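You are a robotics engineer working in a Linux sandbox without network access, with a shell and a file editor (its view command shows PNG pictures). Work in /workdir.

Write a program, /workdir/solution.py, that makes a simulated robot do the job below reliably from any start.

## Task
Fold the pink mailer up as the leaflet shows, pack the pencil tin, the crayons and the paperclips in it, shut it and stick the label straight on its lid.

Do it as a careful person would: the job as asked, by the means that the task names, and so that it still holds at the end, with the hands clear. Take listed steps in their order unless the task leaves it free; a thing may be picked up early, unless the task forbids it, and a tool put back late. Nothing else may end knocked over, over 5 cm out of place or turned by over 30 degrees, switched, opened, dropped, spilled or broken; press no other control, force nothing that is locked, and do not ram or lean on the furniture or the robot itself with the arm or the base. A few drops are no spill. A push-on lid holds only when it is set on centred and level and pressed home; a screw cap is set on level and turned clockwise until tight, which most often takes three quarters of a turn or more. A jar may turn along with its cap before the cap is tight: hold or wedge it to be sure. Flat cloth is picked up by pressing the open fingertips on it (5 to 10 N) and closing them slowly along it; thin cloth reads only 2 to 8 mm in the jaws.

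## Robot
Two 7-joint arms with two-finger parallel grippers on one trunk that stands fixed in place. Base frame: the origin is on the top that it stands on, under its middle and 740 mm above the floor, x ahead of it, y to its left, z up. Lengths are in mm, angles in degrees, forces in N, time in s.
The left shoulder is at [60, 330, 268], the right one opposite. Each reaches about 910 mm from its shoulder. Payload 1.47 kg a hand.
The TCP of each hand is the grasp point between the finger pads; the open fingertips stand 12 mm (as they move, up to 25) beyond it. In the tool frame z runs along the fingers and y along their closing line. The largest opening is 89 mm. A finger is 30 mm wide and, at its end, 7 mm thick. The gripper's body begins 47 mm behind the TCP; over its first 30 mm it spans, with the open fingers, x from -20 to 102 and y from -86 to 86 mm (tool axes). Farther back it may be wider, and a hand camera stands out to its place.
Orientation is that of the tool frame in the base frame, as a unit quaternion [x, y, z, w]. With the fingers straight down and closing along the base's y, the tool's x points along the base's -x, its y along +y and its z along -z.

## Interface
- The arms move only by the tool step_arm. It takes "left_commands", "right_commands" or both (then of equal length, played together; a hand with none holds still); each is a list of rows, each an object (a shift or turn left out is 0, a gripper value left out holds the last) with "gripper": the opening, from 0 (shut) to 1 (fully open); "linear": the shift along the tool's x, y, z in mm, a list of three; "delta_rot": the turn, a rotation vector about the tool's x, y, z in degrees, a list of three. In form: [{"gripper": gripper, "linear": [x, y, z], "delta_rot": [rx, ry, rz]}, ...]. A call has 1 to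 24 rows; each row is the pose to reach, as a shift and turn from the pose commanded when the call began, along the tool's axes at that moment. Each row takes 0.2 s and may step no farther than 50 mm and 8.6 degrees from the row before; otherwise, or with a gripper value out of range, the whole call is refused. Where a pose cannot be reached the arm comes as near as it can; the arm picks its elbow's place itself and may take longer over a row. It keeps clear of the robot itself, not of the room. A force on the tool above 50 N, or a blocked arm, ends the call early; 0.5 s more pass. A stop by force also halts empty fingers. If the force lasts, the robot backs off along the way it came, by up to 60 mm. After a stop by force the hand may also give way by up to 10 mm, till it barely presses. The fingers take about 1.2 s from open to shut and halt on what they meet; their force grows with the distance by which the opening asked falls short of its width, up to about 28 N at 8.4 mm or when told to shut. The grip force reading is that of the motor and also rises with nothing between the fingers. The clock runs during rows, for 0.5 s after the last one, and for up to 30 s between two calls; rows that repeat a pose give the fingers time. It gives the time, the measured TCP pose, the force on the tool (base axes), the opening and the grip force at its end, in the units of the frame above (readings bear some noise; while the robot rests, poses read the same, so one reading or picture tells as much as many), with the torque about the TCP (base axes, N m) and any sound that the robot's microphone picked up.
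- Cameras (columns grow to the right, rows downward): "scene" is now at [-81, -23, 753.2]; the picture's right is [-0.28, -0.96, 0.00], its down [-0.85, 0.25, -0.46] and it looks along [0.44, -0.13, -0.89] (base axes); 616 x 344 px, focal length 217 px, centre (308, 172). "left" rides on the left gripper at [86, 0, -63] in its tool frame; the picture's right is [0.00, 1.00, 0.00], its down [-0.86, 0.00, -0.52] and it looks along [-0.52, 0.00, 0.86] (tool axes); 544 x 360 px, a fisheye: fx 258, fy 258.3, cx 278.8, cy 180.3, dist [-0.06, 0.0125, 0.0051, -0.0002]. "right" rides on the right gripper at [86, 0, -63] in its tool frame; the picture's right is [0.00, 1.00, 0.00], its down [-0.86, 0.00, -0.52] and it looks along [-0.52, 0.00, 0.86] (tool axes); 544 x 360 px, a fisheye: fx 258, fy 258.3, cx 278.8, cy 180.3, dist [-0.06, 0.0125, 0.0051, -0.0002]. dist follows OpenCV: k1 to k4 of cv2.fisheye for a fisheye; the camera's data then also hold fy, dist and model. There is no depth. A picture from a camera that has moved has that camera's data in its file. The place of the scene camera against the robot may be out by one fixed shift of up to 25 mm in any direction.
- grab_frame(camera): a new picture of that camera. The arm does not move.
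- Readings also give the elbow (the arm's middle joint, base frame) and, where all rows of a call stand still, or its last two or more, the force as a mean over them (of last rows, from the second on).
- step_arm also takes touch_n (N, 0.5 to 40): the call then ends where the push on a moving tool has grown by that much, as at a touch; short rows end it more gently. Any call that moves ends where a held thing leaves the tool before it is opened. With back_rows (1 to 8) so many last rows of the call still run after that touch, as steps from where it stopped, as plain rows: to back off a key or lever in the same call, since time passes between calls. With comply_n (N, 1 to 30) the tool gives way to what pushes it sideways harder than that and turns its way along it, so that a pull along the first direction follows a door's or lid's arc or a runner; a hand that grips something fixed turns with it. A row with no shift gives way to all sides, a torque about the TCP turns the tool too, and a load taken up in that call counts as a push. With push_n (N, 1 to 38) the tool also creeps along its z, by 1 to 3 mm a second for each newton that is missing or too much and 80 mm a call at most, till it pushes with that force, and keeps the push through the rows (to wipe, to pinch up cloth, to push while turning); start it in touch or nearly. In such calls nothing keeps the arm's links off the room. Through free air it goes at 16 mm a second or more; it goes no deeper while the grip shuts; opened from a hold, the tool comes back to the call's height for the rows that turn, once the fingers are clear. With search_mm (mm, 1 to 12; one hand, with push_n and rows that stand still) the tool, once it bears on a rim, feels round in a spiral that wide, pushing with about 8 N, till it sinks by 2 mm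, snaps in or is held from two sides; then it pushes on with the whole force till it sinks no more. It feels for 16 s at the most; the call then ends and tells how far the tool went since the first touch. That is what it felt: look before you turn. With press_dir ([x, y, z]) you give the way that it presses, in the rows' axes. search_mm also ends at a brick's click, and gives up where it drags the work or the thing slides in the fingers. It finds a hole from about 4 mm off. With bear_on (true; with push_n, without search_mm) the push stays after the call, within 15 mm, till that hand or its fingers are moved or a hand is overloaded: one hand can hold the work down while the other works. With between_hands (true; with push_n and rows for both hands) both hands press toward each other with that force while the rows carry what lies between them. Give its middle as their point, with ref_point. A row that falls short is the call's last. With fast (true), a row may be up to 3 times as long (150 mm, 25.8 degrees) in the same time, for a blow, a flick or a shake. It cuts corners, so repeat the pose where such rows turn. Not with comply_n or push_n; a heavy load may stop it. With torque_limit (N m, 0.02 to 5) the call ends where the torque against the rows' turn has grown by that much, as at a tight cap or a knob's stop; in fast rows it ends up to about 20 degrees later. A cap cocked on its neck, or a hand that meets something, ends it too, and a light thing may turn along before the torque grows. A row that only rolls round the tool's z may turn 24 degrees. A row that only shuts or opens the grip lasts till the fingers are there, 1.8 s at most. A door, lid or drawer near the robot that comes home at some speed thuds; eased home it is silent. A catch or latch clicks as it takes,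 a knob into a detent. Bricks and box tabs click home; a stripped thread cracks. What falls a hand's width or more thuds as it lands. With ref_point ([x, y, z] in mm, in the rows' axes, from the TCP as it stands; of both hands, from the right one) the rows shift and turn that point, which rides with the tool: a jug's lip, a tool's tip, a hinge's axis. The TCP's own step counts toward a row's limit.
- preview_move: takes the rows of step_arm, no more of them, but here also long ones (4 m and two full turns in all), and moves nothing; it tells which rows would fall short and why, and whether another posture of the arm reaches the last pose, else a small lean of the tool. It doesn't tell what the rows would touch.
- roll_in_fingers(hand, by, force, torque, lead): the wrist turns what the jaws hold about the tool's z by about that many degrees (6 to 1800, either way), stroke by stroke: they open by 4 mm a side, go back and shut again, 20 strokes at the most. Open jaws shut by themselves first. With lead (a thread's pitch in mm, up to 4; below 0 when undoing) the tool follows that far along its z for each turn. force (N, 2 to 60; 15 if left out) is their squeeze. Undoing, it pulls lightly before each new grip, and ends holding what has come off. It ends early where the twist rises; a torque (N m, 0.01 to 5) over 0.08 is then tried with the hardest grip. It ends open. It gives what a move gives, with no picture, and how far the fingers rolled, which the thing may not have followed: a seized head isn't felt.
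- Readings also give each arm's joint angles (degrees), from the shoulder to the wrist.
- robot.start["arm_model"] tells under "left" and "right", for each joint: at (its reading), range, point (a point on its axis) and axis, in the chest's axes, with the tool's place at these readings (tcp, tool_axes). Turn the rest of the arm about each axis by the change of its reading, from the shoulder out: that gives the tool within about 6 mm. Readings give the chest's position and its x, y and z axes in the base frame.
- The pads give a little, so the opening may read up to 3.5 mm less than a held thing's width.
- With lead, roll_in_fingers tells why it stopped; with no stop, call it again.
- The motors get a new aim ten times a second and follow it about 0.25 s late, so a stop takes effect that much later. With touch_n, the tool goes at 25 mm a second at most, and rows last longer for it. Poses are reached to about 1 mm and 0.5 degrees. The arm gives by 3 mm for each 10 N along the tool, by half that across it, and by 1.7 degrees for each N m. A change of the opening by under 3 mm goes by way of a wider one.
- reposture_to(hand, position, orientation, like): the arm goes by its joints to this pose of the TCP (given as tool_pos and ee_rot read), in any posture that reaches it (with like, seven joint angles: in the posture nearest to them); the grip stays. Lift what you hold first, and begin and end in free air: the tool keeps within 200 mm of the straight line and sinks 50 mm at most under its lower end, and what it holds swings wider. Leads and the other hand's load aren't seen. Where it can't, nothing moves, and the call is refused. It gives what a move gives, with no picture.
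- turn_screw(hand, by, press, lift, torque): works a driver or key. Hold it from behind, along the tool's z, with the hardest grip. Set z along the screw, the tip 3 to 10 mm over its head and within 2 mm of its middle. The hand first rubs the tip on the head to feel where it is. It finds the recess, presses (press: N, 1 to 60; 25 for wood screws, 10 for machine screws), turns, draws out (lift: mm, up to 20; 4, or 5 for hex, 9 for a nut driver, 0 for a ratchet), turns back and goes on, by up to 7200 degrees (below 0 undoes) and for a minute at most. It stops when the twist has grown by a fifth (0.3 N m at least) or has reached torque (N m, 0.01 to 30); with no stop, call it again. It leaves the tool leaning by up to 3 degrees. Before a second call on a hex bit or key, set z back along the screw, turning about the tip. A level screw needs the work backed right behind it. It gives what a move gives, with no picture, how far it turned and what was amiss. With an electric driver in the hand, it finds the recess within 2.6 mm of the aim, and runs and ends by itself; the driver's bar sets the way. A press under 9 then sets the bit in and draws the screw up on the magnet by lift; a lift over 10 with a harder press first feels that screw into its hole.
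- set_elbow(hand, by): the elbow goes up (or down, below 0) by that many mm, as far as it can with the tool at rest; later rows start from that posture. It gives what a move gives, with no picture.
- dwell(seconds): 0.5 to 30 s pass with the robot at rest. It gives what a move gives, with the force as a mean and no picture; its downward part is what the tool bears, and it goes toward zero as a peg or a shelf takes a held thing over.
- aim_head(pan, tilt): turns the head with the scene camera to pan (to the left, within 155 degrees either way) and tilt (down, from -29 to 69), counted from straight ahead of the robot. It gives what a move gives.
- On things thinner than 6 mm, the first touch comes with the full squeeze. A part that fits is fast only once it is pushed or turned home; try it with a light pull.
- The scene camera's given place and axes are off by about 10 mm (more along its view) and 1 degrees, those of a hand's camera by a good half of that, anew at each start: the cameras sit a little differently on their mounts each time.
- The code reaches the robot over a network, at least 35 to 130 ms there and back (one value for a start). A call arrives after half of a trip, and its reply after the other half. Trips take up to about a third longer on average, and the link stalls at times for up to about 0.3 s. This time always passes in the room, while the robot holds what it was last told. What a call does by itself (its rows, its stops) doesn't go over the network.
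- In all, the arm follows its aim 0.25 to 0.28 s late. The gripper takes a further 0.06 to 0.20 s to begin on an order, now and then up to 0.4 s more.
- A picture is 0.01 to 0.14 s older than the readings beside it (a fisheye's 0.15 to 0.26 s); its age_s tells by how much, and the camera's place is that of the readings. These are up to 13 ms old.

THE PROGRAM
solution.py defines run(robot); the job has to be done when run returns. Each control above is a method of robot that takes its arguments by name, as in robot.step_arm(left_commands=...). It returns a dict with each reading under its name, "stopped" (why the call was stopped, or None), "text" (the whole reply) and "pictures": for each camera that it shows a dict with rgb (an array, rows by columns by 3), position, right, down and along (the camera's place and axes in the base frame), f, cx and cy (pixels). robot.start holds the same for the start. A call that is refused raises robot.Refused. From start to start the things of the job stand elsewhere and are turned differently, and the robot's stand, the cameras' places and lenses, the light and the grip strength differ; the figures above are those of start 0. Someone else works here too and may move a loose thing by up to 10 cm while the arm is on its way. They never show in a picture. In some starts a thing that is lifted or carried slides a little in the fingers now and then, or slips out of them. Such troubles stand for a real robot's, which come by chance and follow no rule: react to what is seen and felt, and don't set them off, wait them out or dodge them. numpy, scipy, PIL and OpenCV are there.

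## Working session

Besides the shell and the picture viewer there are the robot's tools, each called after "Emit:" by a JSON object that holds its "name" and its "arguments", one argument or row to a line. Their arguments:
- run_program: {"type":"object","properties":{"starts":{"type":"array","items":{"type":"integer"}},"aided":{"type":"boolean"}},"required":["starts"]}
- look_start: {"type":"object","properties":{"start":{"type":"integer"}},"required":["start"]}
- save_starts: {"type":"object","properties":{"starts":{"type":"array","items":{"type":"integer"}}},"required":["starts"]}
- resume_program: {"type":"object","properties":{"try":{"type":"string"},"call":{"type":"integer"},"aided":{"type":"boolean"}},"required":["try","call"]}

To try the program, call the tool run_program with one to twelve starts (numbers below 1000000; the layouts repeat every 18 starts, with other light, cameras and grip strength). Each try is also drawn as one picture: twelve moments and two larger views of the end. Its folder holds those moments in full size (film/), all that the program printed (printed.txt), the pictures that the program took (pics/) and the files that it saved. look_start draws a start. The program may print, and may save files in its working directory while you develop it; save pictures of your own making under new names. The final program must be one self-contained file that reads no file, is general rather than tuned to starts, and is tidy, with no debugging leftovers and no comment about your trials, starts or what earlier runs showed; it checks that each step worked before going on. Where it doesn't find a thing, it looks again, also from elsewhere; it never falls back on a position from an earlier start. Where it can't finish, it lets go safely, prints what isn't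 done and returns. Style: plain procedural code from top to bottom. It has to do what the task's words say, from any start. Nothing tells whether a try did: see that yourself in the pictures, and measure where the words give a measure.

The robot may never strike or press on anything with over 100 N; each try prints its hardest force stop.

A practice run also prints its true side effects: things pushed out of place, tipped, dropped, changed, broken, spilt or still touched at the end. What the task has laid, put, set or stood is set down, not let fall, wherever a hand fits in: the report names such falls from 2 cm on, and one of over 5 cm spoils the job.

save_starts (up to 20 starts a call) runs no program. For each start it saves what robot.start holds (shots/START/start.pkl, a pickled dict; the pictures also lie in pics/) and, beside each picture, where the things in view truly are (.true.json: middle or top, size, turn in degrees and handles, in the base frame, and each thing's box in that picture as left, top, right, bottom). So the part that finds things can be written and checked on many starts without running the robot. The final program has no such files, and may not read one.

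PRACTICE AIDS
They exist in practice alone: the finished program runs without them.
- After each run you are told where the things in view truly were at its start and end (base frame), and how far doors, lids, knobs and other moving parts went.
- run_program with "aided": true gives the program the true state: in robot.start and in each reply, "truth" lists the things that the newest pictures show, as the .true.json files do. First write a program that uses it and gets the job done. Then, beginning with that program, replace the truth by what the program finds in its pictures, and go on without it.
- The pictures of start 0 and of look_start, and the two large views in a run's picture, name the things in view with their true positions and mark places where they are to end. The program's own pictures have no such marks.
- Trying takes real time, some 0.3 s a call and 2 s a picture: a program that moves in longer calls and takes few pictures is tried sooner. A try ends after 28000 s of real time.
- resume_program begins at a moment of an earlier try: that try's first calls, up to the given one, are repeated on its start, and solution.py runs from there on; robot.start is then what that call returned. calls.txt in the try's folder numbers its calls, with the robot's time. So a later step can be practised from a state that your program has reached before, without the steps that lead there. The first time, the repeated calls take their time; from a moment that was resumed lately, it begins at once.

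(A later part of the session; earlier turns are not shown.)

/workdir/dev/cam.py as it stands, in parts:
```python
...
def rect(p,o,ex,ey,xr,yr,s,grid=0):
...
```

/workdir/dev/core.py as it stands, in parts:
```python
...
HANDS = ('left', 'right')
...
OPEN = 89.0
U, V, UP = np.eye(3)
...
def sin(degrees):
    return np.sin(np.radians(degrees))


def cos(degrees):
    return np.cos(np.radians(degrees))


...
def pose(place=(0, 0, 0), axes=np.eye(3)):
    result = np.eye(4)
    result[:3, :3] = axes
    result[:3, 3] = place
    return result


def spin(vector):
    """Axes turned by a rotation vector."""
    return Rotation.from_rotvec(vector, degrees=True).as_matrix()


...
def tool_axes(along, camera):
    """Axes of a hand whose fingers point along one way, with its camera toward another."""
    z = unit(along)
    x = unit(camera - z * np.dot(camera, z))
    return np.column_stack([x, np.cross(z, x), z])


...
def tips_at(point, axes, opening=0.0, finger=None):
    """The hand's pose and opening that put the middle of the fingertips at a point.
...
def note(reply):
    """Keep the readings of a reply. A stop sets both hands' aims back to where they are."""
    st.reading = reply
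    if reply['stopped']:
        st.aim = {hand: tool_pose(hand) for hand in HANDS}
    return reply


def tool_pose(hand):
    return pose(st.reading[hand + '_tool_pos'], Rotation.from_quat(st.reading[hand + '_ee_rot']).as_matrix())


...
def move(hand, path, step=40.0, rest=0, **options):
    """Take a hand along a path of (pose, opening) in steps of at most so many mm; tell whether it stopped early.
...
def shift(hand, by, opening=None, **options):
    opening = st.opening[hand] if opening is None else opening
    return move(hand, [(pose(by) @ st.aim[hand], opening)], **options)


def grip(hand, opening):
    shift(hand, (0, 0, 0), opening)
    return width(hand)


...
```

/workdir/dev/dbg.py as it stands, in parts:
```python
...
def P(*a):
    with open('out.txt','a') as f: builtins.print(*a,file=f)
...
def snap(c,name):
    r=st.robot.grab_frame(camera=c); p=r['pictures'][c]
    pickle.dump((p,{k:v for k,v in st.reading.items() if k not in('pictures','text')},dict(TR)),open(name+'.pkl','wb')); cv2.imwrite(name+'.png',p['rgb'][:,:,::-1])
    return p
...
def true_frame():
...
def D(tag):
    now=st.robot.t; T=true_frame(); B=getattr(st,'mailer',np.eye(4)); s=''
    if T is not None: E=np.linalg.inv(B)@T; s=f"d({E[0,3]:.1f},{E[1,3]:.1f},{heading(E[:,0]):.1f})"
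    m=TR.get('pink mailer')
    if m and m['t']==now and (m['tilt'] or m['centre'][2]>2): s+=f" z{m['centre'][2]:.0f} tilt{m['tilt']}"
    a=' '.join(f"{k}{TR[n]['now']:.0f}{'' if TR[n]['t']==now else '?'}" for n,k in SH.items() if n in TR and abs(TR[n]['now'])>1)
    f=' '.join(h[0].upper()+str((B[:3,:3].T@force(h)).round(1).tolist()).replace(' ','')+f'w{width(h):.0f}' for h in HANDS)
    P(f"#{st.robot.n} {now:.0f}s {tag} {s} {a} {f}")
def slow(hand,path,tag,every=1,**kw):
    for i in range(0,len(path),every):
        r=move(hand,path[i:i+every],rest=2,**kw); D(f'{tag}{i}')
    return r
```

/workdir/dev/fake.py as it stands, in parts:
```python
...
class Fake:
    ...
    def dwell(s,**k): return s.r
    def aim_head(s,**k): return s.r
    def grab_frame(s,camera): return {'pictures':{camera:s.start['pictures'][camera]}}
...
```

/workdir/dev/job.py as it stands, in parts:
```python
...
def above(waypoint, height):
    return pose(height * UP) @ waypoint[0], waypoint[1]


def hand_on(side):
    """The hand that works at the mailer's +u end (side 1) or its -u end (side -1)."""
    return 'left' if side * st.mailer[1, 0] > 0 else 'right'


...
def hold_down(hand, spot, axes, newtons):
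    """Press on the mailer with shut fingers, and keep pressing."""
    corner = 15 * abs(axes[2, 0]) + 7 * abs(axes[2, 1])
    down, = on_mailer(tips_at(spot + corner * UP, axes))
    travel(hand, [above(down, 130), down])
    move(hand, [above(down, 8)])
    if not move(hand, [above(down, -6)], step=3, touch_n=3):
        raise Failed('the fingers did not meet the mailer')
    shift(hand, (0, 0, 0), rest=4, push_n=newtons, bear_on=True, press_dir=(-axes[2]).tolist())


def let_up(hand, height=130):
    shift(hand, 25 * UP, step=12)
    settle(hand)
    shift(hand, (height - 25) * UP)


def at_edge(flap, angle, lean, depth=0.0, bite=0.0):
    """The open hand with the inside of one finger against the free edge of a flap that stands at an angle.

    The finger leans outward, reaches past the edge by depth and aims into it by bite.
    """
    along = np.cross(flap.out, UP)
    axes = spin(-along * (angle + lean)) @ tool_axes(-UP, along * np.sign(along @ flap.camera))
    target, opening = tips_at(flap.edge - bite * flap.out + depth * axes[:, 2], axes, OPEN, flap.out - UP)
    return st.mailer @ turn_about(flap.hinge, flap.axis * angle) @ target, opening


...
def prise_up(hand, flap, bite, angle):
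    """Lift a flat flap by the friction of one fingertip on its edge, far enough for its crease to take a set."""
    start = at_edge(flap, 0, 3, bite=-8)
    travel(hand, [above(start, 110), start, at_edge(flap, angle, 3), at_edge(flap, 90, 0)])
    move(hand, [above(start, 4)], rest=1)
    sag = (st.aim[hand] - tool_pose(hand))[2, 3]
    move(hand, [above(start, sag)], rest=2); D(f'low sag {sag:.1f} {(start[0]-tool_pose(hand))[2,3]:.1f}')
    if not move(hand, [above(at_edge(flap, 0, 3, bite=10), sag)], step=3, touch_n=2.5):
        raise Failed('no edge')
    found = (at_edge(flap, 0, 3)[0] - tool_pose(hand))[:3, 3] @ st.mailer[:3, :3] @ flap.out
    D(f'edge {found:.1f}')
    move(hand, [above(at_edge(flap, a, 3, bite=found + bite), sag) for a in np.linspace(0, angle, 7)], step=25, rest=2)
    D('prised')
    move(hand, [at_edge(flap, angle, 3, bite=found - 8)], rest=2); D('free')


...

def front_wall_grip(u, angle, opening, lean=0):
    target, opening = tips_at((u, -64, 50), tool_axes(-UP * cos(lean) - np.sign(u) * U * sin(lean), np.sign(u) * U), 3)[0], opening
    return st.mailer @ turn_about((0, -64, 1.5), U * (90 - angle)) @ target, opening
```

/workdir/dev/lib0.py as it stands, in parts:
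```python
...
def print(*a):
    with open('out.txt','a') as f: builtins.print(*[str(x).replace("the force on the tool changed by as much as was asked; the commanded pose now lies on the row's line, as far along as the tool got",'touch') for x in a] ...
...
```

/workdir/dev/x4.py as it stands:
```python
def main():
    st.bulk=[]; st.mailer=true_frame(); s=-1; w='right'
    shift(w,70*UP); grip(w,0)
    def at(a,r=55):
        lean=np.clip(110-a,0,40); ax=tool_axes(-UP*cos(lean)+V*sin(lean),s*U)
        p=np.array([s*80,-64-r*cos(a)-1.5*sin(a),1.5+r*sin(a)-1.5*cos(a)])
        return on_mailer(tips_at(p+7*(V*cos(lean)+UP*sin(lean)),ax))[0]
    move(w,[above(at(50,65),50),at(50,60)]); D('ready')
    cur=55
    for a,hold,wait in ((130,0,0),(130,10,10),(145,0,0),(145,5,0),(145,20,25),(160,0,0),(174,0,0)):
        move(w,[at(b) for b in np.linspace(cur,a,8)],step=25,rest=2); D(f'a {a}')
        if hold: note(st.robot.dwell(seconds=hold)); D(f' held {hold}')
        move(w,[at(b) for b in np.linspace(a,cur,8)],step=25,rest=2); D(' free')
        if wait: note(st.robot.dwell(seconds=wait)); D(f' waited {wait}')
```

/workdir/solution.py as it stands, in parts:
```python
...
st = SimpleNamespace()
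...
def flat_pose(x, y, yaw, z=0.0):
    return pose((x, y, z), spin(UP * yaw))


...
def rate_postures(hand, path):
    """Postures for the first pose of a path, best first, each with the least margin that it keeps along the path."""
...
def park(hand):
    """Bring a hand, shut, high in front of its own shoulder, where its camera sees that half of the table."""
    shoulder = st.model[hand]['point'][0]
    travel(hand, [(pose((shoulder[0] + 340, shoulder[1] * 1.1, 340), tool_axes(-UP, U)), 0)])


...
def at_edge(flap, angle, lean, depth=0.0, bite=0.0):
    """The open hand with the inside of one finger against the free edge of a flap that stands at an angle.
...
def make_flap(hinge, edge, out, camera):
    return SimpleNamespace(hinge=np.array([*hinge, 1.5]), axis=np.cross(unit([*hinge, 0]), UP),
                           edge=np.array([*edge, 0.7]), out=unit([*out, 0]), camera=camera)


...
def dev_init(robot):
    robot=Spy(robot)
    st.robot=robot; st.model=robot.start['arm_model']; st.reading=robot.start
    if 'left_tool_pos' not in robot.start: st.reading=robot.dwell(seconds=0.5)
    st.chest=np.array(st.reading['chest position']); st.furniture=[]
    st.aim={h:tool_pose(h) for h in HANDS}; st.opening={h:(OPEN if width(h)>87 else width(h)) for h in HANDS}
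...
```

```bash
cd /workdir; ./o
```

```text
14:23
runs/018_start0
#3 93s ready d(0.2,-0.0,0.0) F50 L[1.7,1.4,22.4]w0 R[-1.2,-14.2,16.2]w0
  #4 STOP stopped in row 11 (right hand): the force on the tool passed its limit at 58 N (the readings are from after the stop); the command
#4 96s a 130 d(0.0,0.0,0.0) F62 L[1.4,-0.4,3.3]w0 R[-0.2,0.1,0.0]w0
#5 99s  free d(0.0,0.0,0.0) F45 L[0.5,-0.1,1.9]w0 R[-0.2,-0.0,0.4]w0
#6 102s a 130 d(0.0,0.0,0.0) F47 L[0.3,-0.3,2.0]w0 R[-0.2,0.2,-0.1]w0
#7 113s  held 10 d(0.0,0.0,0.0) F47 L[0.1,0.1,2.2]w0 R[-0.0,0.0,-0.0]w0
#8 116s  free d(0.0,0.0,0.0) F45 L[0.1,0.2,2.2]w0 R[0.0,0.2,-0.2]w0
#9 127s  waited 10 d(0.0,0.0,0.0) F45 L[0.2,-0.0,2.1]w0 R[-0.1,0.2,0.1]w0
#10 130s a 145 d(0.0,0.0,0.0) F47 L[0.7,-0.3,1.9]w0 R[-0.1,0.1,0.1]w0
#11 133s  free d(0.0,0.0,0.0) F45 L[0.1,0.1,2.2]w0 R[0.2,0.4,0.1]w0
#12 136s a 145 d(0.0,0.0,0.0) F47 L[-0.0,0.1,2.1]w0 R[0.0,0.2,-0.3]w0
#13 142s  held 5 d(0.0,0.0,0.0) F47 L[0.2,-0.1,2.1]w0 R[-0.1,0.0,0.0]w0
#14 145s  free d(0.0,0.0,0.0) F45 L[-0.1,-0.1,2.3]w0 R[0.3,0.1,0.0]w0
#15 148s a 145 d(0.0,0.0,0.0) F47 L[0.4,-0.3,2.3]w0 R[0.4,0.0,-0.1]w0
#16 168s  held 20 d(0.0,0.0,0.0) F47 L[0.1,-0.0,2.1]w0 R[-0.0,0.0,-0.0]w0
#17 172s  free d(0.0,0.0,0.0) F45 L[-0.0,0.2,2.3]w0 R[-0.2,0.3,0.0]w0
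#18 197s  waited 25 d(0.0,0.0,0.0) F45 L[0.1,0.1,2.1]w0 R[0.0,0.1,0.1]w0
#19 200s a 160 d(0.0,0.0,0.0) F47 L[0.2,0.2,2.2]w0 R[-0.2,0.2,-0.1]w0
#20 204s  free d(0.0,0.0,0.0) F46 L[-0.2,0.2,2.2]w0 R[0.0,0.1,0.4]w0
#21 207s a 174 d(0.0,0.0,0.0) F47 L[0.4,-0.0,2.4]w0 R[0.0,0.2,-0.2]w0
#22 210s  free d(0.0,0.0,0.0) F46 L[0.3,-0.1,2.5]w0 R[0.1,0.1,0.3]w0
end 210.3 real 130 cpu 1
```

```bash
cd /workdir && python - <<'E'
s=open('dev/x4.py').read()
s=s.replace("np.clip(110-a,0,40)","np.clip(115-a,0,25)").replace("move(w,[above(at(50,65),50),at(50,60)]); D('ready')","move(w,[above(at(35,75),70),at(35,75),at(55)]); D('ready')")
open('dev/x4.py','w').write(s)
E
./b core job dbg x4
```

```text
14:24:38
```

Emit:
{"name": "resume_program", "arguments": {
  "try": "017_start0",
  "call": 48,
  "aided": true
}}

```text
start 0: the program ran to its end; ended at 207 s after 22 calls; force stops 0; side effects: order box is still touched; picture: runs/019_start0/film.png
truly, at the start (base frame, mm): pink mailer middle [274.0, -97.0, 2.0], turned 91.0 degrees; pencil tin middle [30.0, -553.0, 8.0], turned -59.0 degrees; pink mailer inside top [270.0, -97.0, 3.0], turned 91.0 degrees; crayons middle [338.0, -481.0, 9.0], turned -88.0 degrees; paperclips middle [189.0, -430.0, 8.0], turned 61.0 degrees; label middle [266.0, 286.0, 75.0], turned 62.0 degrees; pink mailer front wall middle [376.0, -94.0, 2.0], turned to 0.0 degrees (shut 90.0, open 0.0); pink mailer right front ear middle [371.0, 39.0, 2.0], turned to -0.0 degrees (shut 90.0, open 0.0); pink mailer right outer wall middle [271.0, 49.0, 2.0], turned to -0.0 degrees (shut 90.0, open 0.0); pink mailer left front ear middle [378.0, -228.0, 2.0], turned to -0.0 degrees (shut 90.0, open 0.0); pink mailer right wall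 top middle [270.0, 90.0, 2.0], turned to 0.0 degrees (shut 90.0, open 0.0); pink mailer right inner wall middle [269.0, 130.0, 2.0], turned to 0.0 degrees (shut 90.0, open 0.0); pink mailer left outer wall middle [278.0, -243.0, 2.0], turned to -0.0 degrees (shut 90.0, open 0.0); pink mailer back wall middle [173.0, -100.0, 2.0], turned to -0.0 degrees (shut 90.0, open 0.0); pink mailer right back ear middle [171.0, 34.0, 2.0], turned to 0.0 degrees (shut 90.0, open 0.0); pink mailer left wall top middle [279.0, -284.0, 2.0], turned to 0.0 degrees (shut 90.0, open 0.0)
truly, at the end (base frame, mm): pink mailer middle [272.0, -98.0, 2.0], turned 91.0 degrees; pencil tin middle [30.0, -553.0, 8.0], turned -59.0 degrees; pink mailer inside top [268.0, -98.0, 3.0], turned 91.0 degrees; crayons middle [338.0, -481.0, 9.0], turned -88.0 degrees; paperclips middle [189.0, -430.0, 8.0], turned 61.0 degrees; label middle [266.0, 286.0, 75.0], turned 62.0 degrees; pink mailer left front ear middle [354.0, -225.0, 38.0], turned to -37.9 degrees (shut 90.0, open 0.0); pink mailer back wall middle [170.0, -99.0, 2.0], turned to 0.0 degrees (shut 90.0, open 0.0); pink mailer front wall middle [335.0, -97.0, 39.0], turned to 91.4 degrees (shut 90.0, open 0.0); pink mailer left back ear middle [173.0, -233.0, 2.0], turned to 0.0 degrees (shut 90.0, open 0.0); pink mailer left outer wall middle [273.0, -244.0, 2.0], turned to 0.1 degrees (shut 90.0, open 0.0); pink mailer right back ear middle [170.0, 35.0, 2.0], turned to 0.0 degrees (shut 90.0, open 0.0); pink mailer left wall top middle [274.0, -285.0, 2.0], turned to -0.1 degrees (shut 90.0, open 0.0); pink mailer lid middle [70.0, -100.0, 2.0], turned to -0.0 degrees (shut 90.0, open 0.0); pink mailer right outer wall middle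 [270.0, 48.0, 2.0], turned to 0.1 degrees (shut 90.0, open 0.0); pink mailer right front ear middle [351.0, 31.0, 38.0], turned to -37.9 degrees (shut 90.0, open 0.0)
truly, parts that move: pink mailer front wall turns from 90 (shut) to 0 (open) degrees: 0 at the start, 0 to 161.6 on the way, 91.4 at the end; pink mailer right front ear turns from 90 (shut) to 0 (open) degrees: -0 at the start, -78.3 to -0 on the way, -37.9 at the end; pink mailer right outer wall turns from 90 (shut) to 0 (open) degrees: -0 at the start, -0 to 0.1 on the way, 0.1 at the end; pink mailer left front ear turns from 90 (shut) to 0 (open) degrees: -0 at the start, -78.3 to -0 on the way, -37.9 at the end; pink mailer right wall top turns from 90 (shut) to 0 (open) degrees: 0 at the start, 0 to 0 on the way, 0 at the end; pink mailer right inner wall turns from 90 (shut) to 0 (open) degrees: 0 at the start, 0 to 0 on the way, 0 at the end; pink mailer left outer wall turns from 90 (shut) to 0 (open) degrees: -0 at the start, -0 to 0.1 on the way, 0.1 at the end; pink mailer back wall turns from 90 (shut) to 0 (open) degrees: -0 at the start, -0 to -0 on the way, 0 at the end
```

```bash
cd /workdir; ./o
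```

```text
14:27
runs/019_start0
#3 93s ready d(0.2,-0.0,0.0) F75 L[3.2,2.8,23.9]w0 R[-0.7,-1.1,-0.2]w0
#4 96s a 130 d(0.2,-0.0,0.0) F136 -fe-3 L[2.0,2.5,22.7]w0 R[0.2,-4.3,1.5]w0
#5 99s  free d(0.2,-0.0,0.0) F75 -fe-1 +fe-1 L[2.1,2.3,22.8]w0 R[-0.4,-0.8,0.0]w0
#6 102s a 130 d(0.2,-0.0,0.0) F136 -fe-3 +fe-1? L[2.2,2.2,22.8]w0 R[-1.2,-4.3,1.3]w0
#7 112s  held 10 d(0.0,0.0,0.0) F136 -fe-4 +fe-1? L[2.0,2.4,22.9]w0 R[-0.8,-4.0,1.5]w0
#8 115s  free d(0.0,0.0,0.0) F81 -fe-1 +fe-1 L[1.9,2.5,22.8]w0 R[-0.1,-0.0,-0.4]w0
#9 126s  waited 10 d(0.0,0.0,0.0) F81 -fe-1 +fe-1 L[1.9,2.4,22.8]w0 R[-0.1,0.0,0.0]w0
#10 128s a 145 d(-0.1,0.8,-0.1) F143 -fe-17 +fe-17 L[2.2,2.6,23.0]w0 R[-4.9,-10.8,6.0]w0
#11 131s  free d(0.0,0.8,-0.1) F83 -fe-5 +fe-5 L[2.3,2.6,23.0]w0 R[-0.0,-0.1,0.1]w0
#12 134s a 145 d(-0.1,0.8,-0.1) F144 -fe-19 +fe-19 L[2.0,3.0,23.3]w0 R[-3.7,-9.6,6.2]w0
#13 140s  held 5 d(-0.4,0.8,-0.2) F145 -fe-22 +fe-22 L[2.2,2.9,22.8]w0 R[-3.0,-8.9,4.0]w0
#14 143s  free d(-0.2,0.8,-0.2) F86 -fe-9 +fe-9 L[2.3,3.0,23.2]w0 R[0.1,-0.4,-0.3]w0
#15 146s a 145 d(-0.4,0.8,-0.2) F144 -fe-21 +fe-21 L[2.2,2.5,23.2]w0 R[-3.4,-9.5,3.9]w0
#16 166s  held 20 d(-0.4,0.9,-0.6) F145 -fe-22 +fe-22 L[2.1,3.2,23.0]w0 R[-2.5,-8.5,3.6]w0
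#17 169s  free d(-0.2,1.0,-0.5) F86 -fe-10 +fe-10 L[2.2,3.6,23.1]w0 R[0.4,-0.4,-0.1]w0
#18 195s  waited 25 d(-0.4,1.0,-0.5) F86 -fe-10 +fe-10 L[2.1,3.2,22.9]w0 R[0.0,-0.0,-0.0]w0
#19 198s a 160 d(-0.4,0.9,-0.6) F152 -fe-43 +fe-43 L[2.0,3.2,22.6]w0 R[-7.9,-11.0,17.8]w0
#20 201s  free d(-0.4,1.0,-0.5) F88 -fe-24 +fe-24 L[2.1,3.3,22.8]w0 R[-0.1,0.2,-0.4]w0
#21 204s a 174 d(-0.4,0.9,-0.6) F162 -fe-78 +fe-78 L[1.6,3.3,22.7]w0 R[-3.9,-4.8,23.5]w0
#22 207s  free d(-0.4,1.0,-0.5) F91 -fe-38 +fe-38 L[2.0,2.9,22.5]w0 R[0.1,-0.3,0.1]w0
end 207.2 real 134 cpu 1
```

```bash
cd /workdir
cat > dev/t1.py <<'E'
from fake import *
from solution import *
f=Fake(0); dev_init(f); st.bulk=[]; st.mailer=np.eye(4)
import io,contextlib
with contextlib.redirect_stdout(io.StringIO()): park('right'); park('left')
s=1
fl=make_flap((0,64),(s*128,252.2),(s*0.33,0.94),s*U)
sf=make_flap((s*108,0),(s*265,0),(s,0),-V)
for name,f in (('back',lambda:[above(at_edge(fl,0,3),110),at_edge(fl,0,3),at_edge(fl,45,3),at_edge(fl,20,12,22),at_edge(fl,60,12,22),at_edge(fl,100,-10,22),at_edge(fl,145,-10,22)]),
   ('side',lambda:[above(at_edge(sf,0,3),110),at_edge(sf,0,3),at_edge(sf,45,3),at_edge(sf,20,20,22),at_edge(sf,60,20,22),at_edge(sf,90,0,22)])):
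  print(name)
  for x in (280,310,340,370):
    row=[]
    for y in (-200,-150,-100,-50,0,50,100):
        st.mailer=flat_pose(x,y,90); q,m=rate_postures('left',f()); row.append(f'{m[0]:5.0f}(J3 {q[0][2]:3.0f} J6 {q[0][5]:3.0f})')
    print(x,*row)
E
cd dev; python t1.py
```

```text
back
280    -2(J3  49 J6 -57)   -40(J3  63 J6  46)   -21(J3   6 J6  44)     1(J3   2 J6  47)    31(J3  56 J6 -47)    -4(J3  -7 J6 -45)   -40(J3  -6 J6 -49)
310    18(J3  70 J6 -65)   -14(J3  16 J6  42)    -3(J3   1 J6  43)    13(J3  61 J6  70)    19(J3  56 J6 -47)    14(J3  40 J6 -48)   -22(J3  -8 J6 -48)
340    38(J3  70 J6 -65)    14(J3  22 J6  42)    21(J3   2 J6  43)    27(J3  99 J6 -46)    33(J3 124 J6 -47)    15(J3  45 J6 -49)   -14(J3  -6 J6 -46)
370    46(J3  69 J6 -66)    39(J3  71 J6  48)    34(J3  68 J6  60)    18(J3  63 J6  69)    34(J3 120 J6 -47)    12(J3 -52 J6 -55)     3(J3 -24 J6 -47)
side
280    33(J3   0 J6  41)    31(J3   6 J6  42)    22(J3  27 J6  46)    14(J3  37 J6  53)     6(J3  29 J6  55)    41(J3 -66 J6 -62)    38(J3 -66 J6 -64)
310    38(J3  -0 J6  41)    41(J3  11 J6  41)    29(J3   6 J6  42)    23(J3  26 J6  47)    19(J3  37 J6  53)    38(J3 -72 J6 -62)    51(J3 -72 J6 -64)
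340    42(J3  -1 J6  41)    44(J3  -0 J6  41)    39(J3   0 J6  42)    31(J3   2 J6  43)    26(J3   3 J6  45)    23(J3  -0 J6  46)    47(J3 -79 J6 -59)
370    45(J3   1 J6  42)    48(J3  -1 J6  42)    45(J3   0 J6  42)    42(J3  -0 J6  42)    38(J3   1 J6  43)    34(J3   0 J6  44)    33(J3  -1 J6  45)
```

```bash
cd /workdir && python - <<'E'
s=open('dev/job.py').read()
s=s.replace("rest=4, push_n=newtons, bear_on=True,","rest=7, push_n=newtons, bear_on=True, comply_n=2,")
a=s.index("    move(hand, [above(at_edge(flap, a, 3, bite=found + bite)"); b=s.index("def front_wall_grip")
s=s[:a]+'''    arc = [(0, bite / 3), (0, bite * 2 / 3)] + [(a, bite) for a in np.linspace(0, angle, 7)]
    move(hand, [above(at_edge(flap, a, 3, bite=found + b), sag) for a, b in arc], step=30, rest=8)
    D('prised')
    arc = [(angle * part, bite) for part in (0.85, 0.7, 0.55)] + [(angle * 0.5, -8)]
    move(hand, [at_edge(flap, a, 3, bite=found + b) for a, b in arc], step=30, rest=2); D('free')


def behind(flap, angle, lean, depth):
    """The open hand with one fingertip behind a flap's free edge; the hand stays upright once the flap has passed it."""
    if angle <= 90:
        return at_edge(flap, angle, min(lean, 90 - angle), depth, np.interp(angle + lean, (40, 70), (4, 0)))
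    target, opening = at_edge(flap, angle, 0, bite=depth)
    return target, opening


def sweep_up(hand, flap, start, end, lean, depth):
    away = st.mailer[:3, :3] @ flap.out
    clear = pose(14 * away) @ behind(flap, start, lean, depth)[0], OPEN
    move(hand, [above(clear, 25), clear], rest=2); D('behind')
    slow(hand, [behind(flap, angle, lean, depth) for angle in np.linspace(start, end, 12)], 'sweep', 4, step=25)


'''+s[b:]
open('dev/job.py','w').write(s)
E
cat > dev/x2.py <<'E'
def locate():
    st.robot.grab_frame(camera='scene'); st.mailer=true_frame()
def wait(t): note(st.robot.dwell(seconds=t))
def main():
    st.bulk=[]
    for h in sorted(HANDS,key=lambda h:-abs(tool_pose(h)[1,3])): park(h)
    note(st.robot.aim_head(pan=0,tilt=65)); locate()
    s=1 if st.mailer[1,3]*st.mailer[1,0]>0 else -1
    w,h=hand_on(s),hand_on(-s)
    hold_down(h,np.array([s*15,48,3]),tool_axes(-UP*cos(30)+s*U*sin(30)-V*0.1,-s*U),22); D('hold')
    fl=make_flap((0,-64),(s*30,-139),(0,-1),s*U)
    prise_up(w,fl,9,47)
    fl=make_flap((0,-64),(s*85,-139),(0,-1),s*U)
    sweep_up(w,fl,20,145,28,18); wait(4); D('held')
    move(w,[behind(fl,a,28,18) for a in (130,110,90,75)],rest=2); D('rest')
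    move(w,[front_wall_grip(s*85,86,OPEN)]); grip(w,0); D('pinch')
    let_up(h); park(h); locate()
    goal=flat_pose(340,-110,90); rel=np.linalg.inv(st.mailer)@st.aim[w]
    move(w,[(goal@rel,0)],step=15); st.mailer=goal; D('slid')
    grip(w,50); shift(w,100*UP); locate(); D('left')
    s=-s; w,h=hand_on(s),hand_on(-s)
    st.bulk=[((0,-75,40),(165,15,40))]
    hold_down(h,np.array([-s*40,0,3]),tool_axes(-UP+s*U*0.4,-s*U),22); D('hold')
    fl=make_flap((0,64),(s*128,252.2),(s*0.33,0.94),s*U)
    snap(h,'h')
    prise_up(w,fl,5,48)
    snap('scene','a')
    sweep_up(w,fl,20,92,5,22)
    snap('scene','b')
    move(w,[behind(fl,a,5,22) for a in (80,70,60,50,42)],rest=2); D('back')
    let_up(h); locate()
    hold_down(h,np.array([-s*205,-30,3]),tool_axes(-UP*cos(30)+s*U*sin(30),-V),25); D('hold2')
    slow(w,[behind(fl,a,5,22) for a in np.linspace(50,150,12)],'over',3); wait(4); D('held')
    snap('scene','c')
    move(w,[behind(fl,a,5,22) for a in np.linspace(140,78,7)],rest=2); D('rest')
E
./b core job dbg x2
```

```text
14:30:32
```

Emit:
{"name": "run_program", "arguments": {
  "starts": [0],
  "aided": true
}}

```text
start 0: the program ran to its end; ended at 121 s after 67 calls; force stops 0; side effects: order box left inner is still touched; picture: runs/020_start0/film.png
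truly, at the start (base frame, mm): pink mailer middle [274.0, -97.0, 2.0], turned 91.0 degrees; pencil tin middle [30.0, -553.0, 8.0], turned -59.0 degrees; pink mailer inside top [270.0, -97.0, 3.0], turned 91.0 degrees; crayons middle [338.0, -481.0, 9.0], turned -88.0 degrees; paperclips middle [189.0, -430.0, 8.0], turned 61.0 degrees; label middle [266.0, 286.0, 75.0], turned 62.0 degrees; pink mailer front wall middle [376.0, -94.0, 2.0], turned to 0.0 degrees (shut 90.0, open 0.0); pink mailer right front ear middle [371.0, 39.0, 2.0], turned to -0.0 degrees (shut 90.0, open 0.0); pink mailer right outer wall middle [271.0, 49.0, 2.0], turned to -0.0 degrees (shut 90.0, open 0.0); pink mailer left front ear middle [378.0, -228.0, 2.0], turned to -0.0 degrees (shut 90.0, open 0.0); pink mailer right wall top middle [270.0, 90.0, 2.0], turned to 0.0 degrees (shut 90.0, open 0.0); pink mailer right inner wall middle [269.0, 130.0, 2.0], turned to 0.0 degrees (shut 90.0, open 0.0); pink mailer left outer wall middle [278.0, -243.0, 2.0], turned to -0.0 degrees (shut 90.0, open 0.0); pink mailer back wall middle [173.0, -100.0, 2.0], turned to -0.0 degrees (shut 90.0, open 0.0); pink mailer right back ear middle [171.0, 34.0, 2.0], turned to 0.0 degrees (shut 90.0, open 0.0); pink mailer left wall top middle [279.0, -284.0, 2.0], turned to 0.0 degrees (shut 90.0, open 0.0)
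truly, at the end (base frame, mm): pink mailer middle [333.0, -111.0, 2.0], turned 88.0 degrees; pencil tin middle [30.0, -553.0, 8.0], turned -59.0 degrees; pink mailer inside top [329.0, -111.0, 3.0], turned 88.0 degrees; crayons middle [338.0, -481.0, 9.0], turned -88.0 degrees; paperclips middle [189.0, -430.0, 8.0], turned 61.0 degrees; label middle [266.0, 286.0, 75.0], turned 62.0 degrees; pink mailer left inner wall middle [326.0, -338.0, 1.0], turned to 0.8 degrees (shut 90.0, open 0.0); pink mailer left wall top middle [327.0, -298.0, 1.0], turned to -0.7 degrees (shut 90.0, open 0.0); pink mailer left outer wall middle [328.0, -257.0, 2.0], turned to -0.0 degrees (shut 90.0, open 0.0); pink mailer left front ear middle [410.0, -247.0, 33.0], turned to -0.0 degrees (shut 90.0, open 0.0); pink mailer left back ear middle [229.0, -242.0, 2.0], turned to 0.1 degrees (shut 90.0, open 0.0); pink mailer right back ear middle [236.0, 26.0, 2.0], turned to 0.0 degrees (shut 90.0, open 0.0); pink mailer right outer wall middle [337.0, 35.0, 2.0], turned to 0.0 degrees (shut 90.0, open 0.0); pink mailer right wall top middle [338.0, 76.0, 2.0], turned to 0.0 degrees (shut 90.0, open 0.0); pink mailer right front ear middle [418.0, 20.0, 33.0], turned to -0.0 degrees (shut 90.0, open 0.0); pink mailer right inner wall middle [339.0, 116.0, 2.0], turned to -0.0 degrees (shut 90.0, open 0.0)
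truly, parts that move: pink mailer front wall turns from 90 (shut) to 0 (open) degrees: 0 at the start, 0 to 98 on the way, 61.1 at the end; pink mailer right front ear turns from 90 (shut) to 0 (open) degrees: -0 at the start, -0 to -0 on the way, -0 at the end; pink mailer right outer wall turns from 90 (shut) to 0 (open) degrees: -0 at the start, -0 to 0.2 on the way, 0 at the end; pink mailer left front ear turns from 90 (shut) to 0 (open) degrees: -0 at the start, -0 to -0 on the way, -0 at the end; pink mailer right wall top turns from 90 (shut) to 0 (open) degrees: 0 at the start, 0 to 0 on the way, 0 at the end; pink mailer right inner wall turns from 90 (shut) to 0 (open) degrees: 0 at the start, 0 to 0 on the way, -0 at the end; pink mailer left outer wall turns from 90 (shut) to 0 (open) degrees: -0 at the start, -0 to 0.2 on the way, -0 at the end; pink mailer back wall turns from 90 (shut) to 0 (open) degrees: -0 at the start, -0 to 1.4 on the way, -0 at the end
```

```bash
cd /workdir; ./o
```

```text
14:33
runs/020_start0
#10 20s hold d(-0.5,-0.8,-0.2)  L[3.1,1.5,19.5]w0 R[-0.0,-0.0,-0.1]w0
#14 28s low sag -0.9 0.3 d(-0.5,-0.8,-0.2)  L[1.5,1.0,22.4]w0 R[0.1,0.2,0.6]w89
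#15 29s edge -0.8 d(-0.5,-0.8,-0.2)  L[1.9,2.9,22.5]w0 R[-0.1,0.2,1.5]w88
#16 33s prised d(-0.7,0.2,-0.3) F44 L[1.9,2.3,23.0]w0 R[-1.7,-8.6,3.4]w89
#17 35s free d(-0.7,0.2,-0.3) F20 L[1.7,2.1,23.1]w0 R[0.1,-0.1,-0.2]w88
#18 37s behind d(-0.7,0.2,-0.3) F20 L[1.8,2.4,23.2]w0 R[0.2,-0.4,-0.3]w88
#19 38s sweep0 d(-0.7,0.2,-0.3) z3 tilt1 F50 B1 L[1.4,2.4,21.9]w0 R[-1.2,-3.3,-0.9]w89
#20 40s sweep4 d(-0.7,0.2,-0.3) F98 L[1.2,1.5,22.4]w0 R[-0.7,-3.3,-0.7]w89
#21 43s sweep8 d(-0.7,0.2,-0.3) F61 L[1.3,1.6,21.7]w0 R[0.0,-0.2,0.1]w88
#22 47s held d(-0.7,0.2,-0.3) F61 L[1.5,1.5,22.1]w0 R[0.2,-0.0,-0.1]w88
#23 50s rest d(-0.6,0.8,-0.3) F74 L[0.8,2.8,20.8]w0 R[0.2,-0.4,-0.1]w89
#25 53s pinch d(-0.6,0.8,-0.3) F85 L[0.8,2.7,20.6]w0 R[0.5,0.0,0.8]w3
#30 60s slid d(-0.8,-0.8,0.1) F85 L[0.5,-0.8,0.9]w0 R[0.2,-0.4,0.1]w3
#33 63s left d(0.0,0.0,0.0) F62 L[0.0,0.0,-0.5]w0 R[-0.2,-0.1,0.1]w50
#38 71s hold d(0.4,-1.0,0.1) F61 L[0.2,0.1,-0.0]w0 R[-0.3,3.0,20.3]w0
#43 79s low sag 0.3 0.0 d(0.4,-1.0,0.1) F61 L[0.2,-0.2,-0.2]w88 R[0.6,1.3,21.8]w0
#44 82s edge 6.7 d(0.4,-1.5,-0.0) F61 L[1.4,-0.2,0.6]w89 R[0.5,0.6,21.5]w0
#45 85s prised d(-0.3,-3.0,-0.5) F61 L[-0.2,0.0,0.1]w88 R[-1.8,-0.1,21.2]w0
#46 87s free d(-0.3,-3.0,-0.5) F61 L[-0.3,-0.2,-0.0]w88 R[-1.2,-0.4,20.9]w0
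#48 89s behind d(-0.3,-3.0,-0.5) F61 L[-0.6,-0.1,-0.5]w88 R[-1.7,-0.5,20.8]w0
#49 90s sweep0 d(-0.3,-3.0,-0.5) F61 L[-0.1,0.2,0.3]w88 R[-2.0,0.2,22.4]w0
#50 92s sweep4 d(-0.1,-2.8,-0.4) F61 L[0.2,-0.4,-0.0]w88 R[-1.4,-0.6,21.1]w0
#51 94s sweep8 d(-0.1,-2.8,-0.4) F61 L[-0.2,-0.4,0.0]w88 R[-1.5,-0.5,21.0]w0
#53 96s back d(-0.3,-3.0,-0.5) F61 L[-0.2,0.2,-0.2]w88 R[-1.6,-0.5,21.3]w0
#60 107s hold2 d(-0.0,0.1,-0.0) F61? L[-0.0,-0.1,0.0]w88 R[1.3,2.7,21.4]w0
#61 108s over0 d(-0.0,0.1,-0.0) F61? L[-0.0,0.1,0.1]w88 R[0.2,1.5,24.7]w0
#62 110s over3 d(0.0,0.0,-0.0) F61 L[-0.2,-0.3,-0.2]w88 R[0.3,1.4,24.6]w0
#63 112s over6 d(0.0,0.0,-0.0) F61 L[-0.0,-0.4,0.2]w88 R[0.1,1.3,24.7]w0
#64 113s over9 d(0.0,0.0,-0.0) F61 L[-0.3,-0.2,-0.2]w88 R[-0.7,1.1,24.6]w0
#65 118s held d(0.0,0.0,-0.0) F61 L[0.1,0.0,0.0]w88 R[-0.3,1.1,24.6]w0
#67 120s rest d(-0.0,0.1,-0.0) F61? L[-0.1,0.3,0.2]w88 R[-0.0,1.3,24.6]w0
end 120.5 real 125 cpu 2
```

```bash
cd /workdir && cat > dev/t2.py <<'E'
import pickle,numpy as np,cv2,sys
sys.path.insert(0,'dev')
from cam import *
ims=[]
for f in ('runs/014_start3/cal_right1.pkl','runs/014_start3/cal_left1.pkl'):
    p,r,T=pickle.load(open(f,'rb')); m=T['pink mailer']; a=np.radians(m['yaw']); ex=np.array([np.cos(a),np.sin(a),0]); ey=np.array([-ex[1],ex[0],0])
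    ims.append(rect(p,[*m['centre'][:2],3],ex,ey,(-190,190),(110,350),2.2,20))
cv2.imwrite('pics/a.png',np.hstack(ims))
L=pickle.load(open('runs/020_start0/log.pkl','rb'))
for n,name,kw,r in L:
    if n in (43,44,45): print(n,r['left_tool_pos'],r['left_ee_rot'],r['left_contact_force'],r['left_wrist_torque'],r['left_joint angles'])
print([t for t in L[43][3]['truth'] if 'wing' in t['name'] or 'tuck' in t['name'] or 'lid' in t['name']])
for k in T:
    if 'wing' in k or 'tuck' in k or k=='lid': t=T[k]; print(k,[np.round([(np.array(x)-m['centre'])@ex,(np.array(x)-m['centre'])@ey],1) for x in [t['centre'],t['pivot']]+t.get('handles',[])],t['shut_open'])
E
python dev/t2.py
```

```text
43 [115.8, 10.5, 15.0] [0.821, 0.571, 0.014, 0.021] [-0.2, 0.0, 0.1] [0.04, -0.01, -0.02] [74.7, 1.4, 5.3, 159.9, -8.7, 17.5, 157.9]
44 [129.8, 5.3, 14.8] [0.821, 0.57, 0.014, 0.02] [0.2, 1.4, 0.6] [0.02, 0.03, -0.02] [73.3, 2.6, 4.4, 158.4, -8.5, 17.7, 155.3]
45 [193.6, 11.0, 148.5] [0.781, 0.61, -0.072, 0.108] [0.5, 0.5, -0.8] [-0.01, 0.0, 0.03] [71.1, -27.3, -6.3, 161.3, 4.2, 31.9, 137.7]
[{'name': 'pink mailer right lid wing', 'centre': [134.0, 19.0, 2.0], 'handles': [[122.0, 49.0, 2.0]], 'moves': 'turns', 'axis': [1.0, -0.02, 0.0], 'pivot': [136.0, -9.0, 2.0], 'now': -0.0, 'shut_open': [90.0, 0.0]}, {'name': 'pink mailer lid', 'centre': [132.0, -106.0, 2.0], 'moves': 'turns', 'axis': [0.02, 1.0, 0.0], 'pivot': [195.0, -107.0, 2.0], 'now': -0.0, 'shut_open': [90.0, 0.0]}, {'name': 'pink mailer tuck flap', 'centre': [36.0, -104.0, 2.0], 'handles': [[10.0, -104.0, 2.0]], 'moves': 'turns', 'axis': [0.02, 1.0, 0.0], 'pivot': [70.0, -105.0, 2.0], 'now': 0.0, 'shut_open': [90.0, 0.0]}]
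lid [array([  1.4, 201.9]), array([  0.8, 139.6])] [90.0, 0.0]
```

View /workdir/pics/a.png

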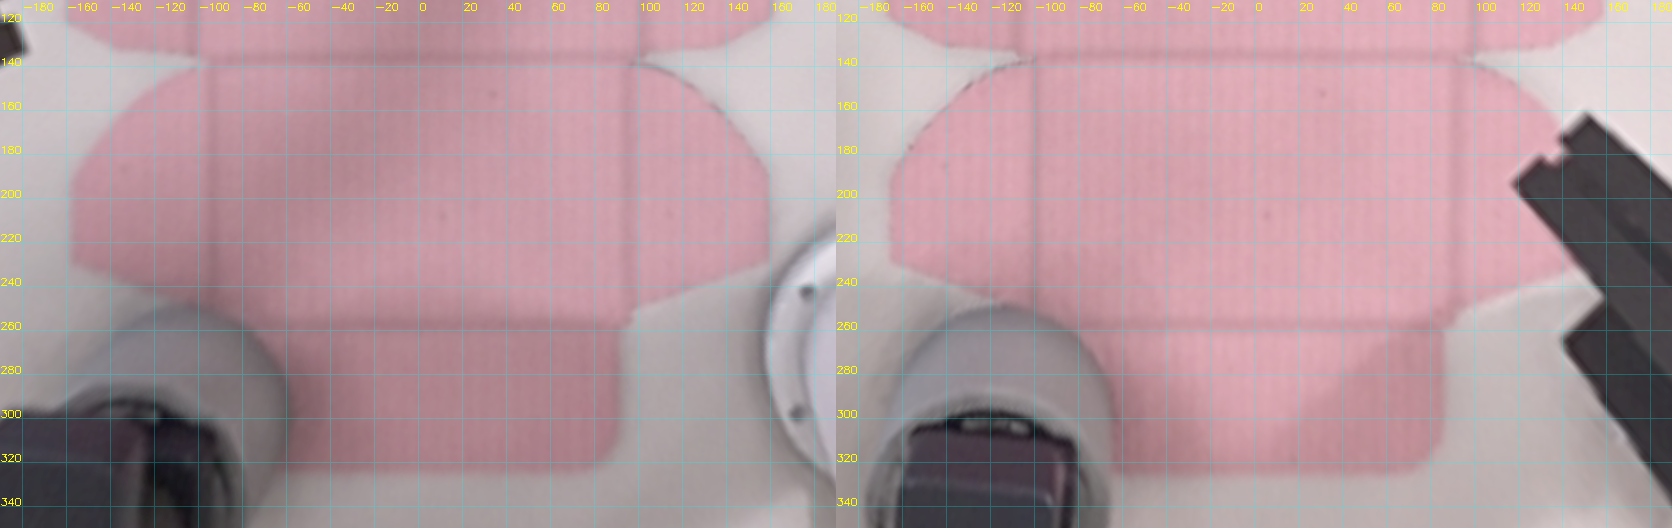

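```bash
cd /workdir && python - <<'E'
s=open('dev/job.py').read()
s=s.replace("""    axes = spin(-along * (angle + lean)) @ tool_axes(-UP, along * np.sign(along @ flap.camera))
    target, opening = tips_at(flap.edge - bite * flap.out + depth * axes[:, 2], axes, OPEN, flap.out - UP)
""","""    tilt = spin(-along * (angle + lean))
    axes = tilt @ tool_axes(-UP, along * np.sign(along @ flap.camera))
    target, opening = tips_at(flap.edge - bite * flap.out + depth * axes[:, 2], axes, OPEN, tilt @ flap.out)
""")
open('dev/job.py','w').write(s)
E
cat > dev/x3.py <<'E'
def main():
    st.bulk=[]; st.mailer=true_frame(); s=1; w='left'
    fl=make_flap((0,64),(s*128,252.2),(s*0.33,0.94),s*U)
    for b in (2,4,6,8,10,12):
        move(w,[at_edge(fl,0,3,bite=b)],step=5,rest=4); D(f'b {b}'); P((np.linalg.inv(st.mailer)@tool_pose(w)@[0,-44.5,12,1]).round(1),(np.linalg.inv(st.mailer)@tool_pose(w)@[0,44.5,12,1]).round(1))
    for a in (1,2,4,7,10,15,20,30,40,48):
        move(w,[at_edge(fl,a,3,bite=12)],step=15,rest=2); D(f'a {a}'); P((np.linalg.inv(st.aim[w])@tool_pose(w))[:3,3].round(1))
E
./b core job dbg x3
```

```text
14:33:34
```

Emit:
{"name": "resume_program", "arguments": {
  "try": "020_start0",
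  "call": 43,
  "aided": true
}}

```text
start 0: the program ran to its end; ended at 102 s after 16 calls; force stops 0; side effects: order box is still touched; picture: runs/021_start0/film.png
truly, at the start (base frame, mm): pink mailer middle [274.0, -97.0, 2.0], turned 91.0 degrees; pencil tin middle [30.0, -553.0, 8.0], turned -59.0 degrees; pink mailer inside top [270.0, -97.0, 3.0], turned 91.0 degrees; crayons middle [338.0, -481.0, 9.0], turned -88.0 degrees; paperclips middle [189.0, -430.0, 8.0], turned 61.0 degrees; label middle [266.0, 286.0, 75.0], turned 62.0 degrees; pink mailer front wall middle [376.0, -94.0, 2.0], turned to 0.0 degrees (shut 90.0, open 0.0); pink mailer right front ear middle [371.0, 39.0, 2.0], turned to -0.0 degrees (shut 90.0, open 0.0); pink mailer right outer wall middle [271.0, 49.0, 2.0], turned to -0.0 degrees (shut 90.0, open 0.0); pink mailer left front ear middle [378.0, -228.0, 2.0], turned to -0.0 degrees (shut 90.0, open 0.0); pink mailer right wall top middle [270.0, 90.0, 2.0], turned to 0.0 degrees (shut 90.0, open 0.0); pink mailer right inner wall middle [269.0, 130.0, 2.0], turned to 0.0 degrees (shut 90.0, open 0.0); pink mailer left outer wall middle [278.0, -243.0, 2.0], turned to -0.0 degrees (shut 90.0, open 0.0); pink mailer back wall middle [173.0, -100.0, 2.0], turned to -0.0 degrees (shut 90.0, open 0.0); pink mailer right back ear middle [171.0, 34.0, 2.0], turned to 0.0 degrees (shut 90.0, open 0.0); pink mailer left wall top middle [279.0, -284.0, 2.0], turned to 0.0 degrees (shut 90.0, open 0.0)
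truly, at the end (base frame, mm): pink mailer middle [336.0, -111.0, 2.0], turned 88.0 degrees; pencil tin middle [30.0, -553.0, 8.0], turned -59.0 degrees; pink mailer inside top [332.0, -111.0, 3.0], turned 88.0 degrees; crayons middle [338.0, -481.0, 9.0], turned -88.0 degrees; paperclips middle [189.0, -430.0, 8.0], turned 61.0 degrees; label middle [266.0, 286.0, 75.0], turned 62.0 degrees; pink mailer front wall middle [418.0, -114.0, 34.0], turned to 61.2 degrees (shut 90.0, open 0.0); pink mailer left outer wall middle [331.0, -257.0, 2.0], turned to 0.0 degrees (shut 90.0, open 0.0); pink mailer back wall middle [234.0, -108.0, 2.0], turned to 0.0 degrees (shut 90.0, open 0.0); pink mailer left front ear middle [413.0, -248.0, 33.0], turned to -0.0 degrees (shut 90.0, open 0.0); pink mailer left back ear middle [231.0, -242.0, 2.0], turned to 0.1 degrees (shut 90.0, open 0.0); pink mailer left wall top middle [330.0, -298.0, 2.0], turned to -0.0 degrees (shut 90.0, open 0.0); pink mailer right back ear middle [240.0, 26.0, 2.0], turned to 0.0 degrees (shut 90.0, open 0.0); pink mailer right lid wing middle [138.0, 21.0, 2.0], turned to 1.0 degrees (shut 90.0, open 0.0); pink mailer left inner wall middle [328.0, -338.0, 2.0], turned to -0.0 degrees (shut 90.0, open 0.0); pink mailer lid middle [134.0, -105.0, 2.0], turned to 0.0 degrees (shut 90.0, open 0.0)
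truly, parts that move: pink mailer front wall turns from 90 (shut) to 0 (open) degrees: 0 at the start, 0 to 98 on the way, 61.2 at the end; pink mailer right front ear turns from 90 (shut) to 0 (open) degrees: -0 at the start, -0 to -0 on the way, -0 at the end; pink mailer right outer wall turns from 90 (shut) to 0 (open) degrees: -0 at the start, -0 to 0.2 on the way, 0 at the end; pink mailer left front ear turns from 90 (shut) to 0 (open) degrees: -0 at the start, -0 to -0 on the way, -0 at the end; pink mailer right wall top turns from 90 (shut) to 0 (open) degrees: 0 at the start, 0 to 0 on the way, 0 at the end; pink mailer right inner wall turns from 90 (shut) to 0 (open) degrees: 0 at the start, 0 to 0 on the way, 0 at the end; pink mailer left outer wall turns from 90 (shut) to 0 (open) degrees: -0 at the start, -0 to 0.2 on the way, 0 at the end; pink mailer back wall turns from 90 (shut) to 0 (open) degrees: -0 at the start, -0 to 5.7 on the way, 0 at the end
```

```bash
cd /workdir; ./o
```

```text
14:36
runs/021_start0
#1 81s b 2 d(0.0,0.0,-0.0) F61 L[-0.0,-0.1,0.0]w88 R[0.5,1.5,21.2]w0
[126.3 250.6   0.7   1. ] [ 96.9 166.7   5.3   1. ]
#2 83s b 4 d(0.0,0.0,-0.0) F61 L[-0.2,-0.1,0.0]w88 R[0.6,1.4,21.4]w0
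[126.6 248.5   0.9   1. ] [ 97.1 164.6   5.5   1. ]
#3 84s b 6 d(0.0,0.0,-0.0) F61 L[0.2,2.2,-0.0]w89 R[0.6,1.6,21.8]w0
[125.8 246.7   0.4   1. ] [ 96.2 162.9   4.8   1. ]
#4 86s b 8 d(0.0,0.0,-0.0) F61 L[1.4,4.7,1.2]w89 R[0.5,1.3,21.3]w0
[125.8 246.4   0.4   1. ] [ 96.  162.6   4.4   1. ]
#5 88s b 10 d(-0.7,-1.2,-0.3) F61 L[3.1,6.7,0.6]w89 R[-0.6,1.0,21.7]w0
[126.4 244.7   0.6   1. ] [ 96.4 161.    4.4   1. ]
#6 89s b 12 d(-1.0,-2.1,-0.7) F61 L[4.4,8.0,1.8]w89 R[-1.4,-0.3,21.0]w0
[126.4 244.2   0.5   1. ] [ 96.2 160.6   4.3   1. ]
#7 90s a 1 d(-1.0,-2.1,-0.7) F61 L[4.1,7.9,-0.5]w89 R[-1.9,-0.7,20.7]w0
[ 1.3 -3.2  1.6]
#8 91s a 2 d(-1.0,-2.1,-0.7) F61 L[3.7,7.0,-0.5]w89 R[-2.1,-1.0,20.7]w0
[ 1.4 -3.2  1.9]
#9 93s a 4 d(-1.0,-2.1,-0.7) F61 B2 L2 L[3.9,6.2,-0.1]w89 R[-1.7,-0.9,20.3]w0
[ 1.5 -3.1  2.1]
#10 94s a 7 d(-1.0,-2.1,-0.7) F61 B4 L3 T-2 L[3.5,6.3,-1.6]w89 R[-1.9,0.1,22.5]w0
[ 1.5 -3.3  2.4]
#11 95s a 10 d(-1.0,-2.4,-0.7) F61 B6 L3 T-8 +w10 L[3.2,7.3,-2.0]w89 R[-1.5,-0.6,20.9]w0
[ 1.2 -3.   2.6]
#12 96s a 15 d(-1.0,-2.9,-0.8) F61 L[0.0,-0.1,0.1]w88 R[-1.8,-0.8,20.5]w0
[-1.1  0.2 -0.2]
#13 98s a 20 d(-1.0,-2.9,-0.8) F61 L[0.1,-0.2,0.3]w88 R[-1.7,-1.1,20.8]w0
[-0.8  0.1 -0. ]
#14 99s a 30 d(-1.0,-2.9,-0.8) F61 L[0.2,0.0,0.0]w88 R[-2.0,-0.3,22.2]w0
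[-0.6 -0.4  0.4]
#15 101s a 40 d(-1.0,-2.9,-0.8) F61 L[0.3,-0.3,0.1]w88 R[-1.4,-0.6,21.0]w0
[-0.5  0.   0.3]
#16 102s a 48 d(-1.0,-2.9,-0.8) F61 L[0.2,-0.1,0.4]w88 R[-1.5,-0.4,21.2]w0
[-0.9  0.5 -0. ]
end 102.1 real 24 cpu 0
```

```bash
cd /workdir
cat > dev/t2.py <<'E'
import pickle,numpy as np,cv2,sys
sys.path.insert(0,'dev')
from cam import *
ims=[]
for s in range(12):
    a=[]
    for h,xr in (('left',(-750,0)),('right',(0,750))):
        p,r,T=pickle.load(open(f'runs/014_start{s}/park_{h}.pkl','rb'))
        a.append(rect(p,[0,0,0],[0,-1,0],[-1,0,0],xr,(-520,130),0.36,100))
    im=np.hstack(a); cv2.putText(im,str(s),(250,225),0,0.7,(0,0,255),2); ims.append(im)
cv2.imwrite('pics/a.png',np.vstack([np.hstack(ims[i:i+3]) for i in range(0,12,3)]))
E
python dev/t2.py
```

```text
(no output)
```

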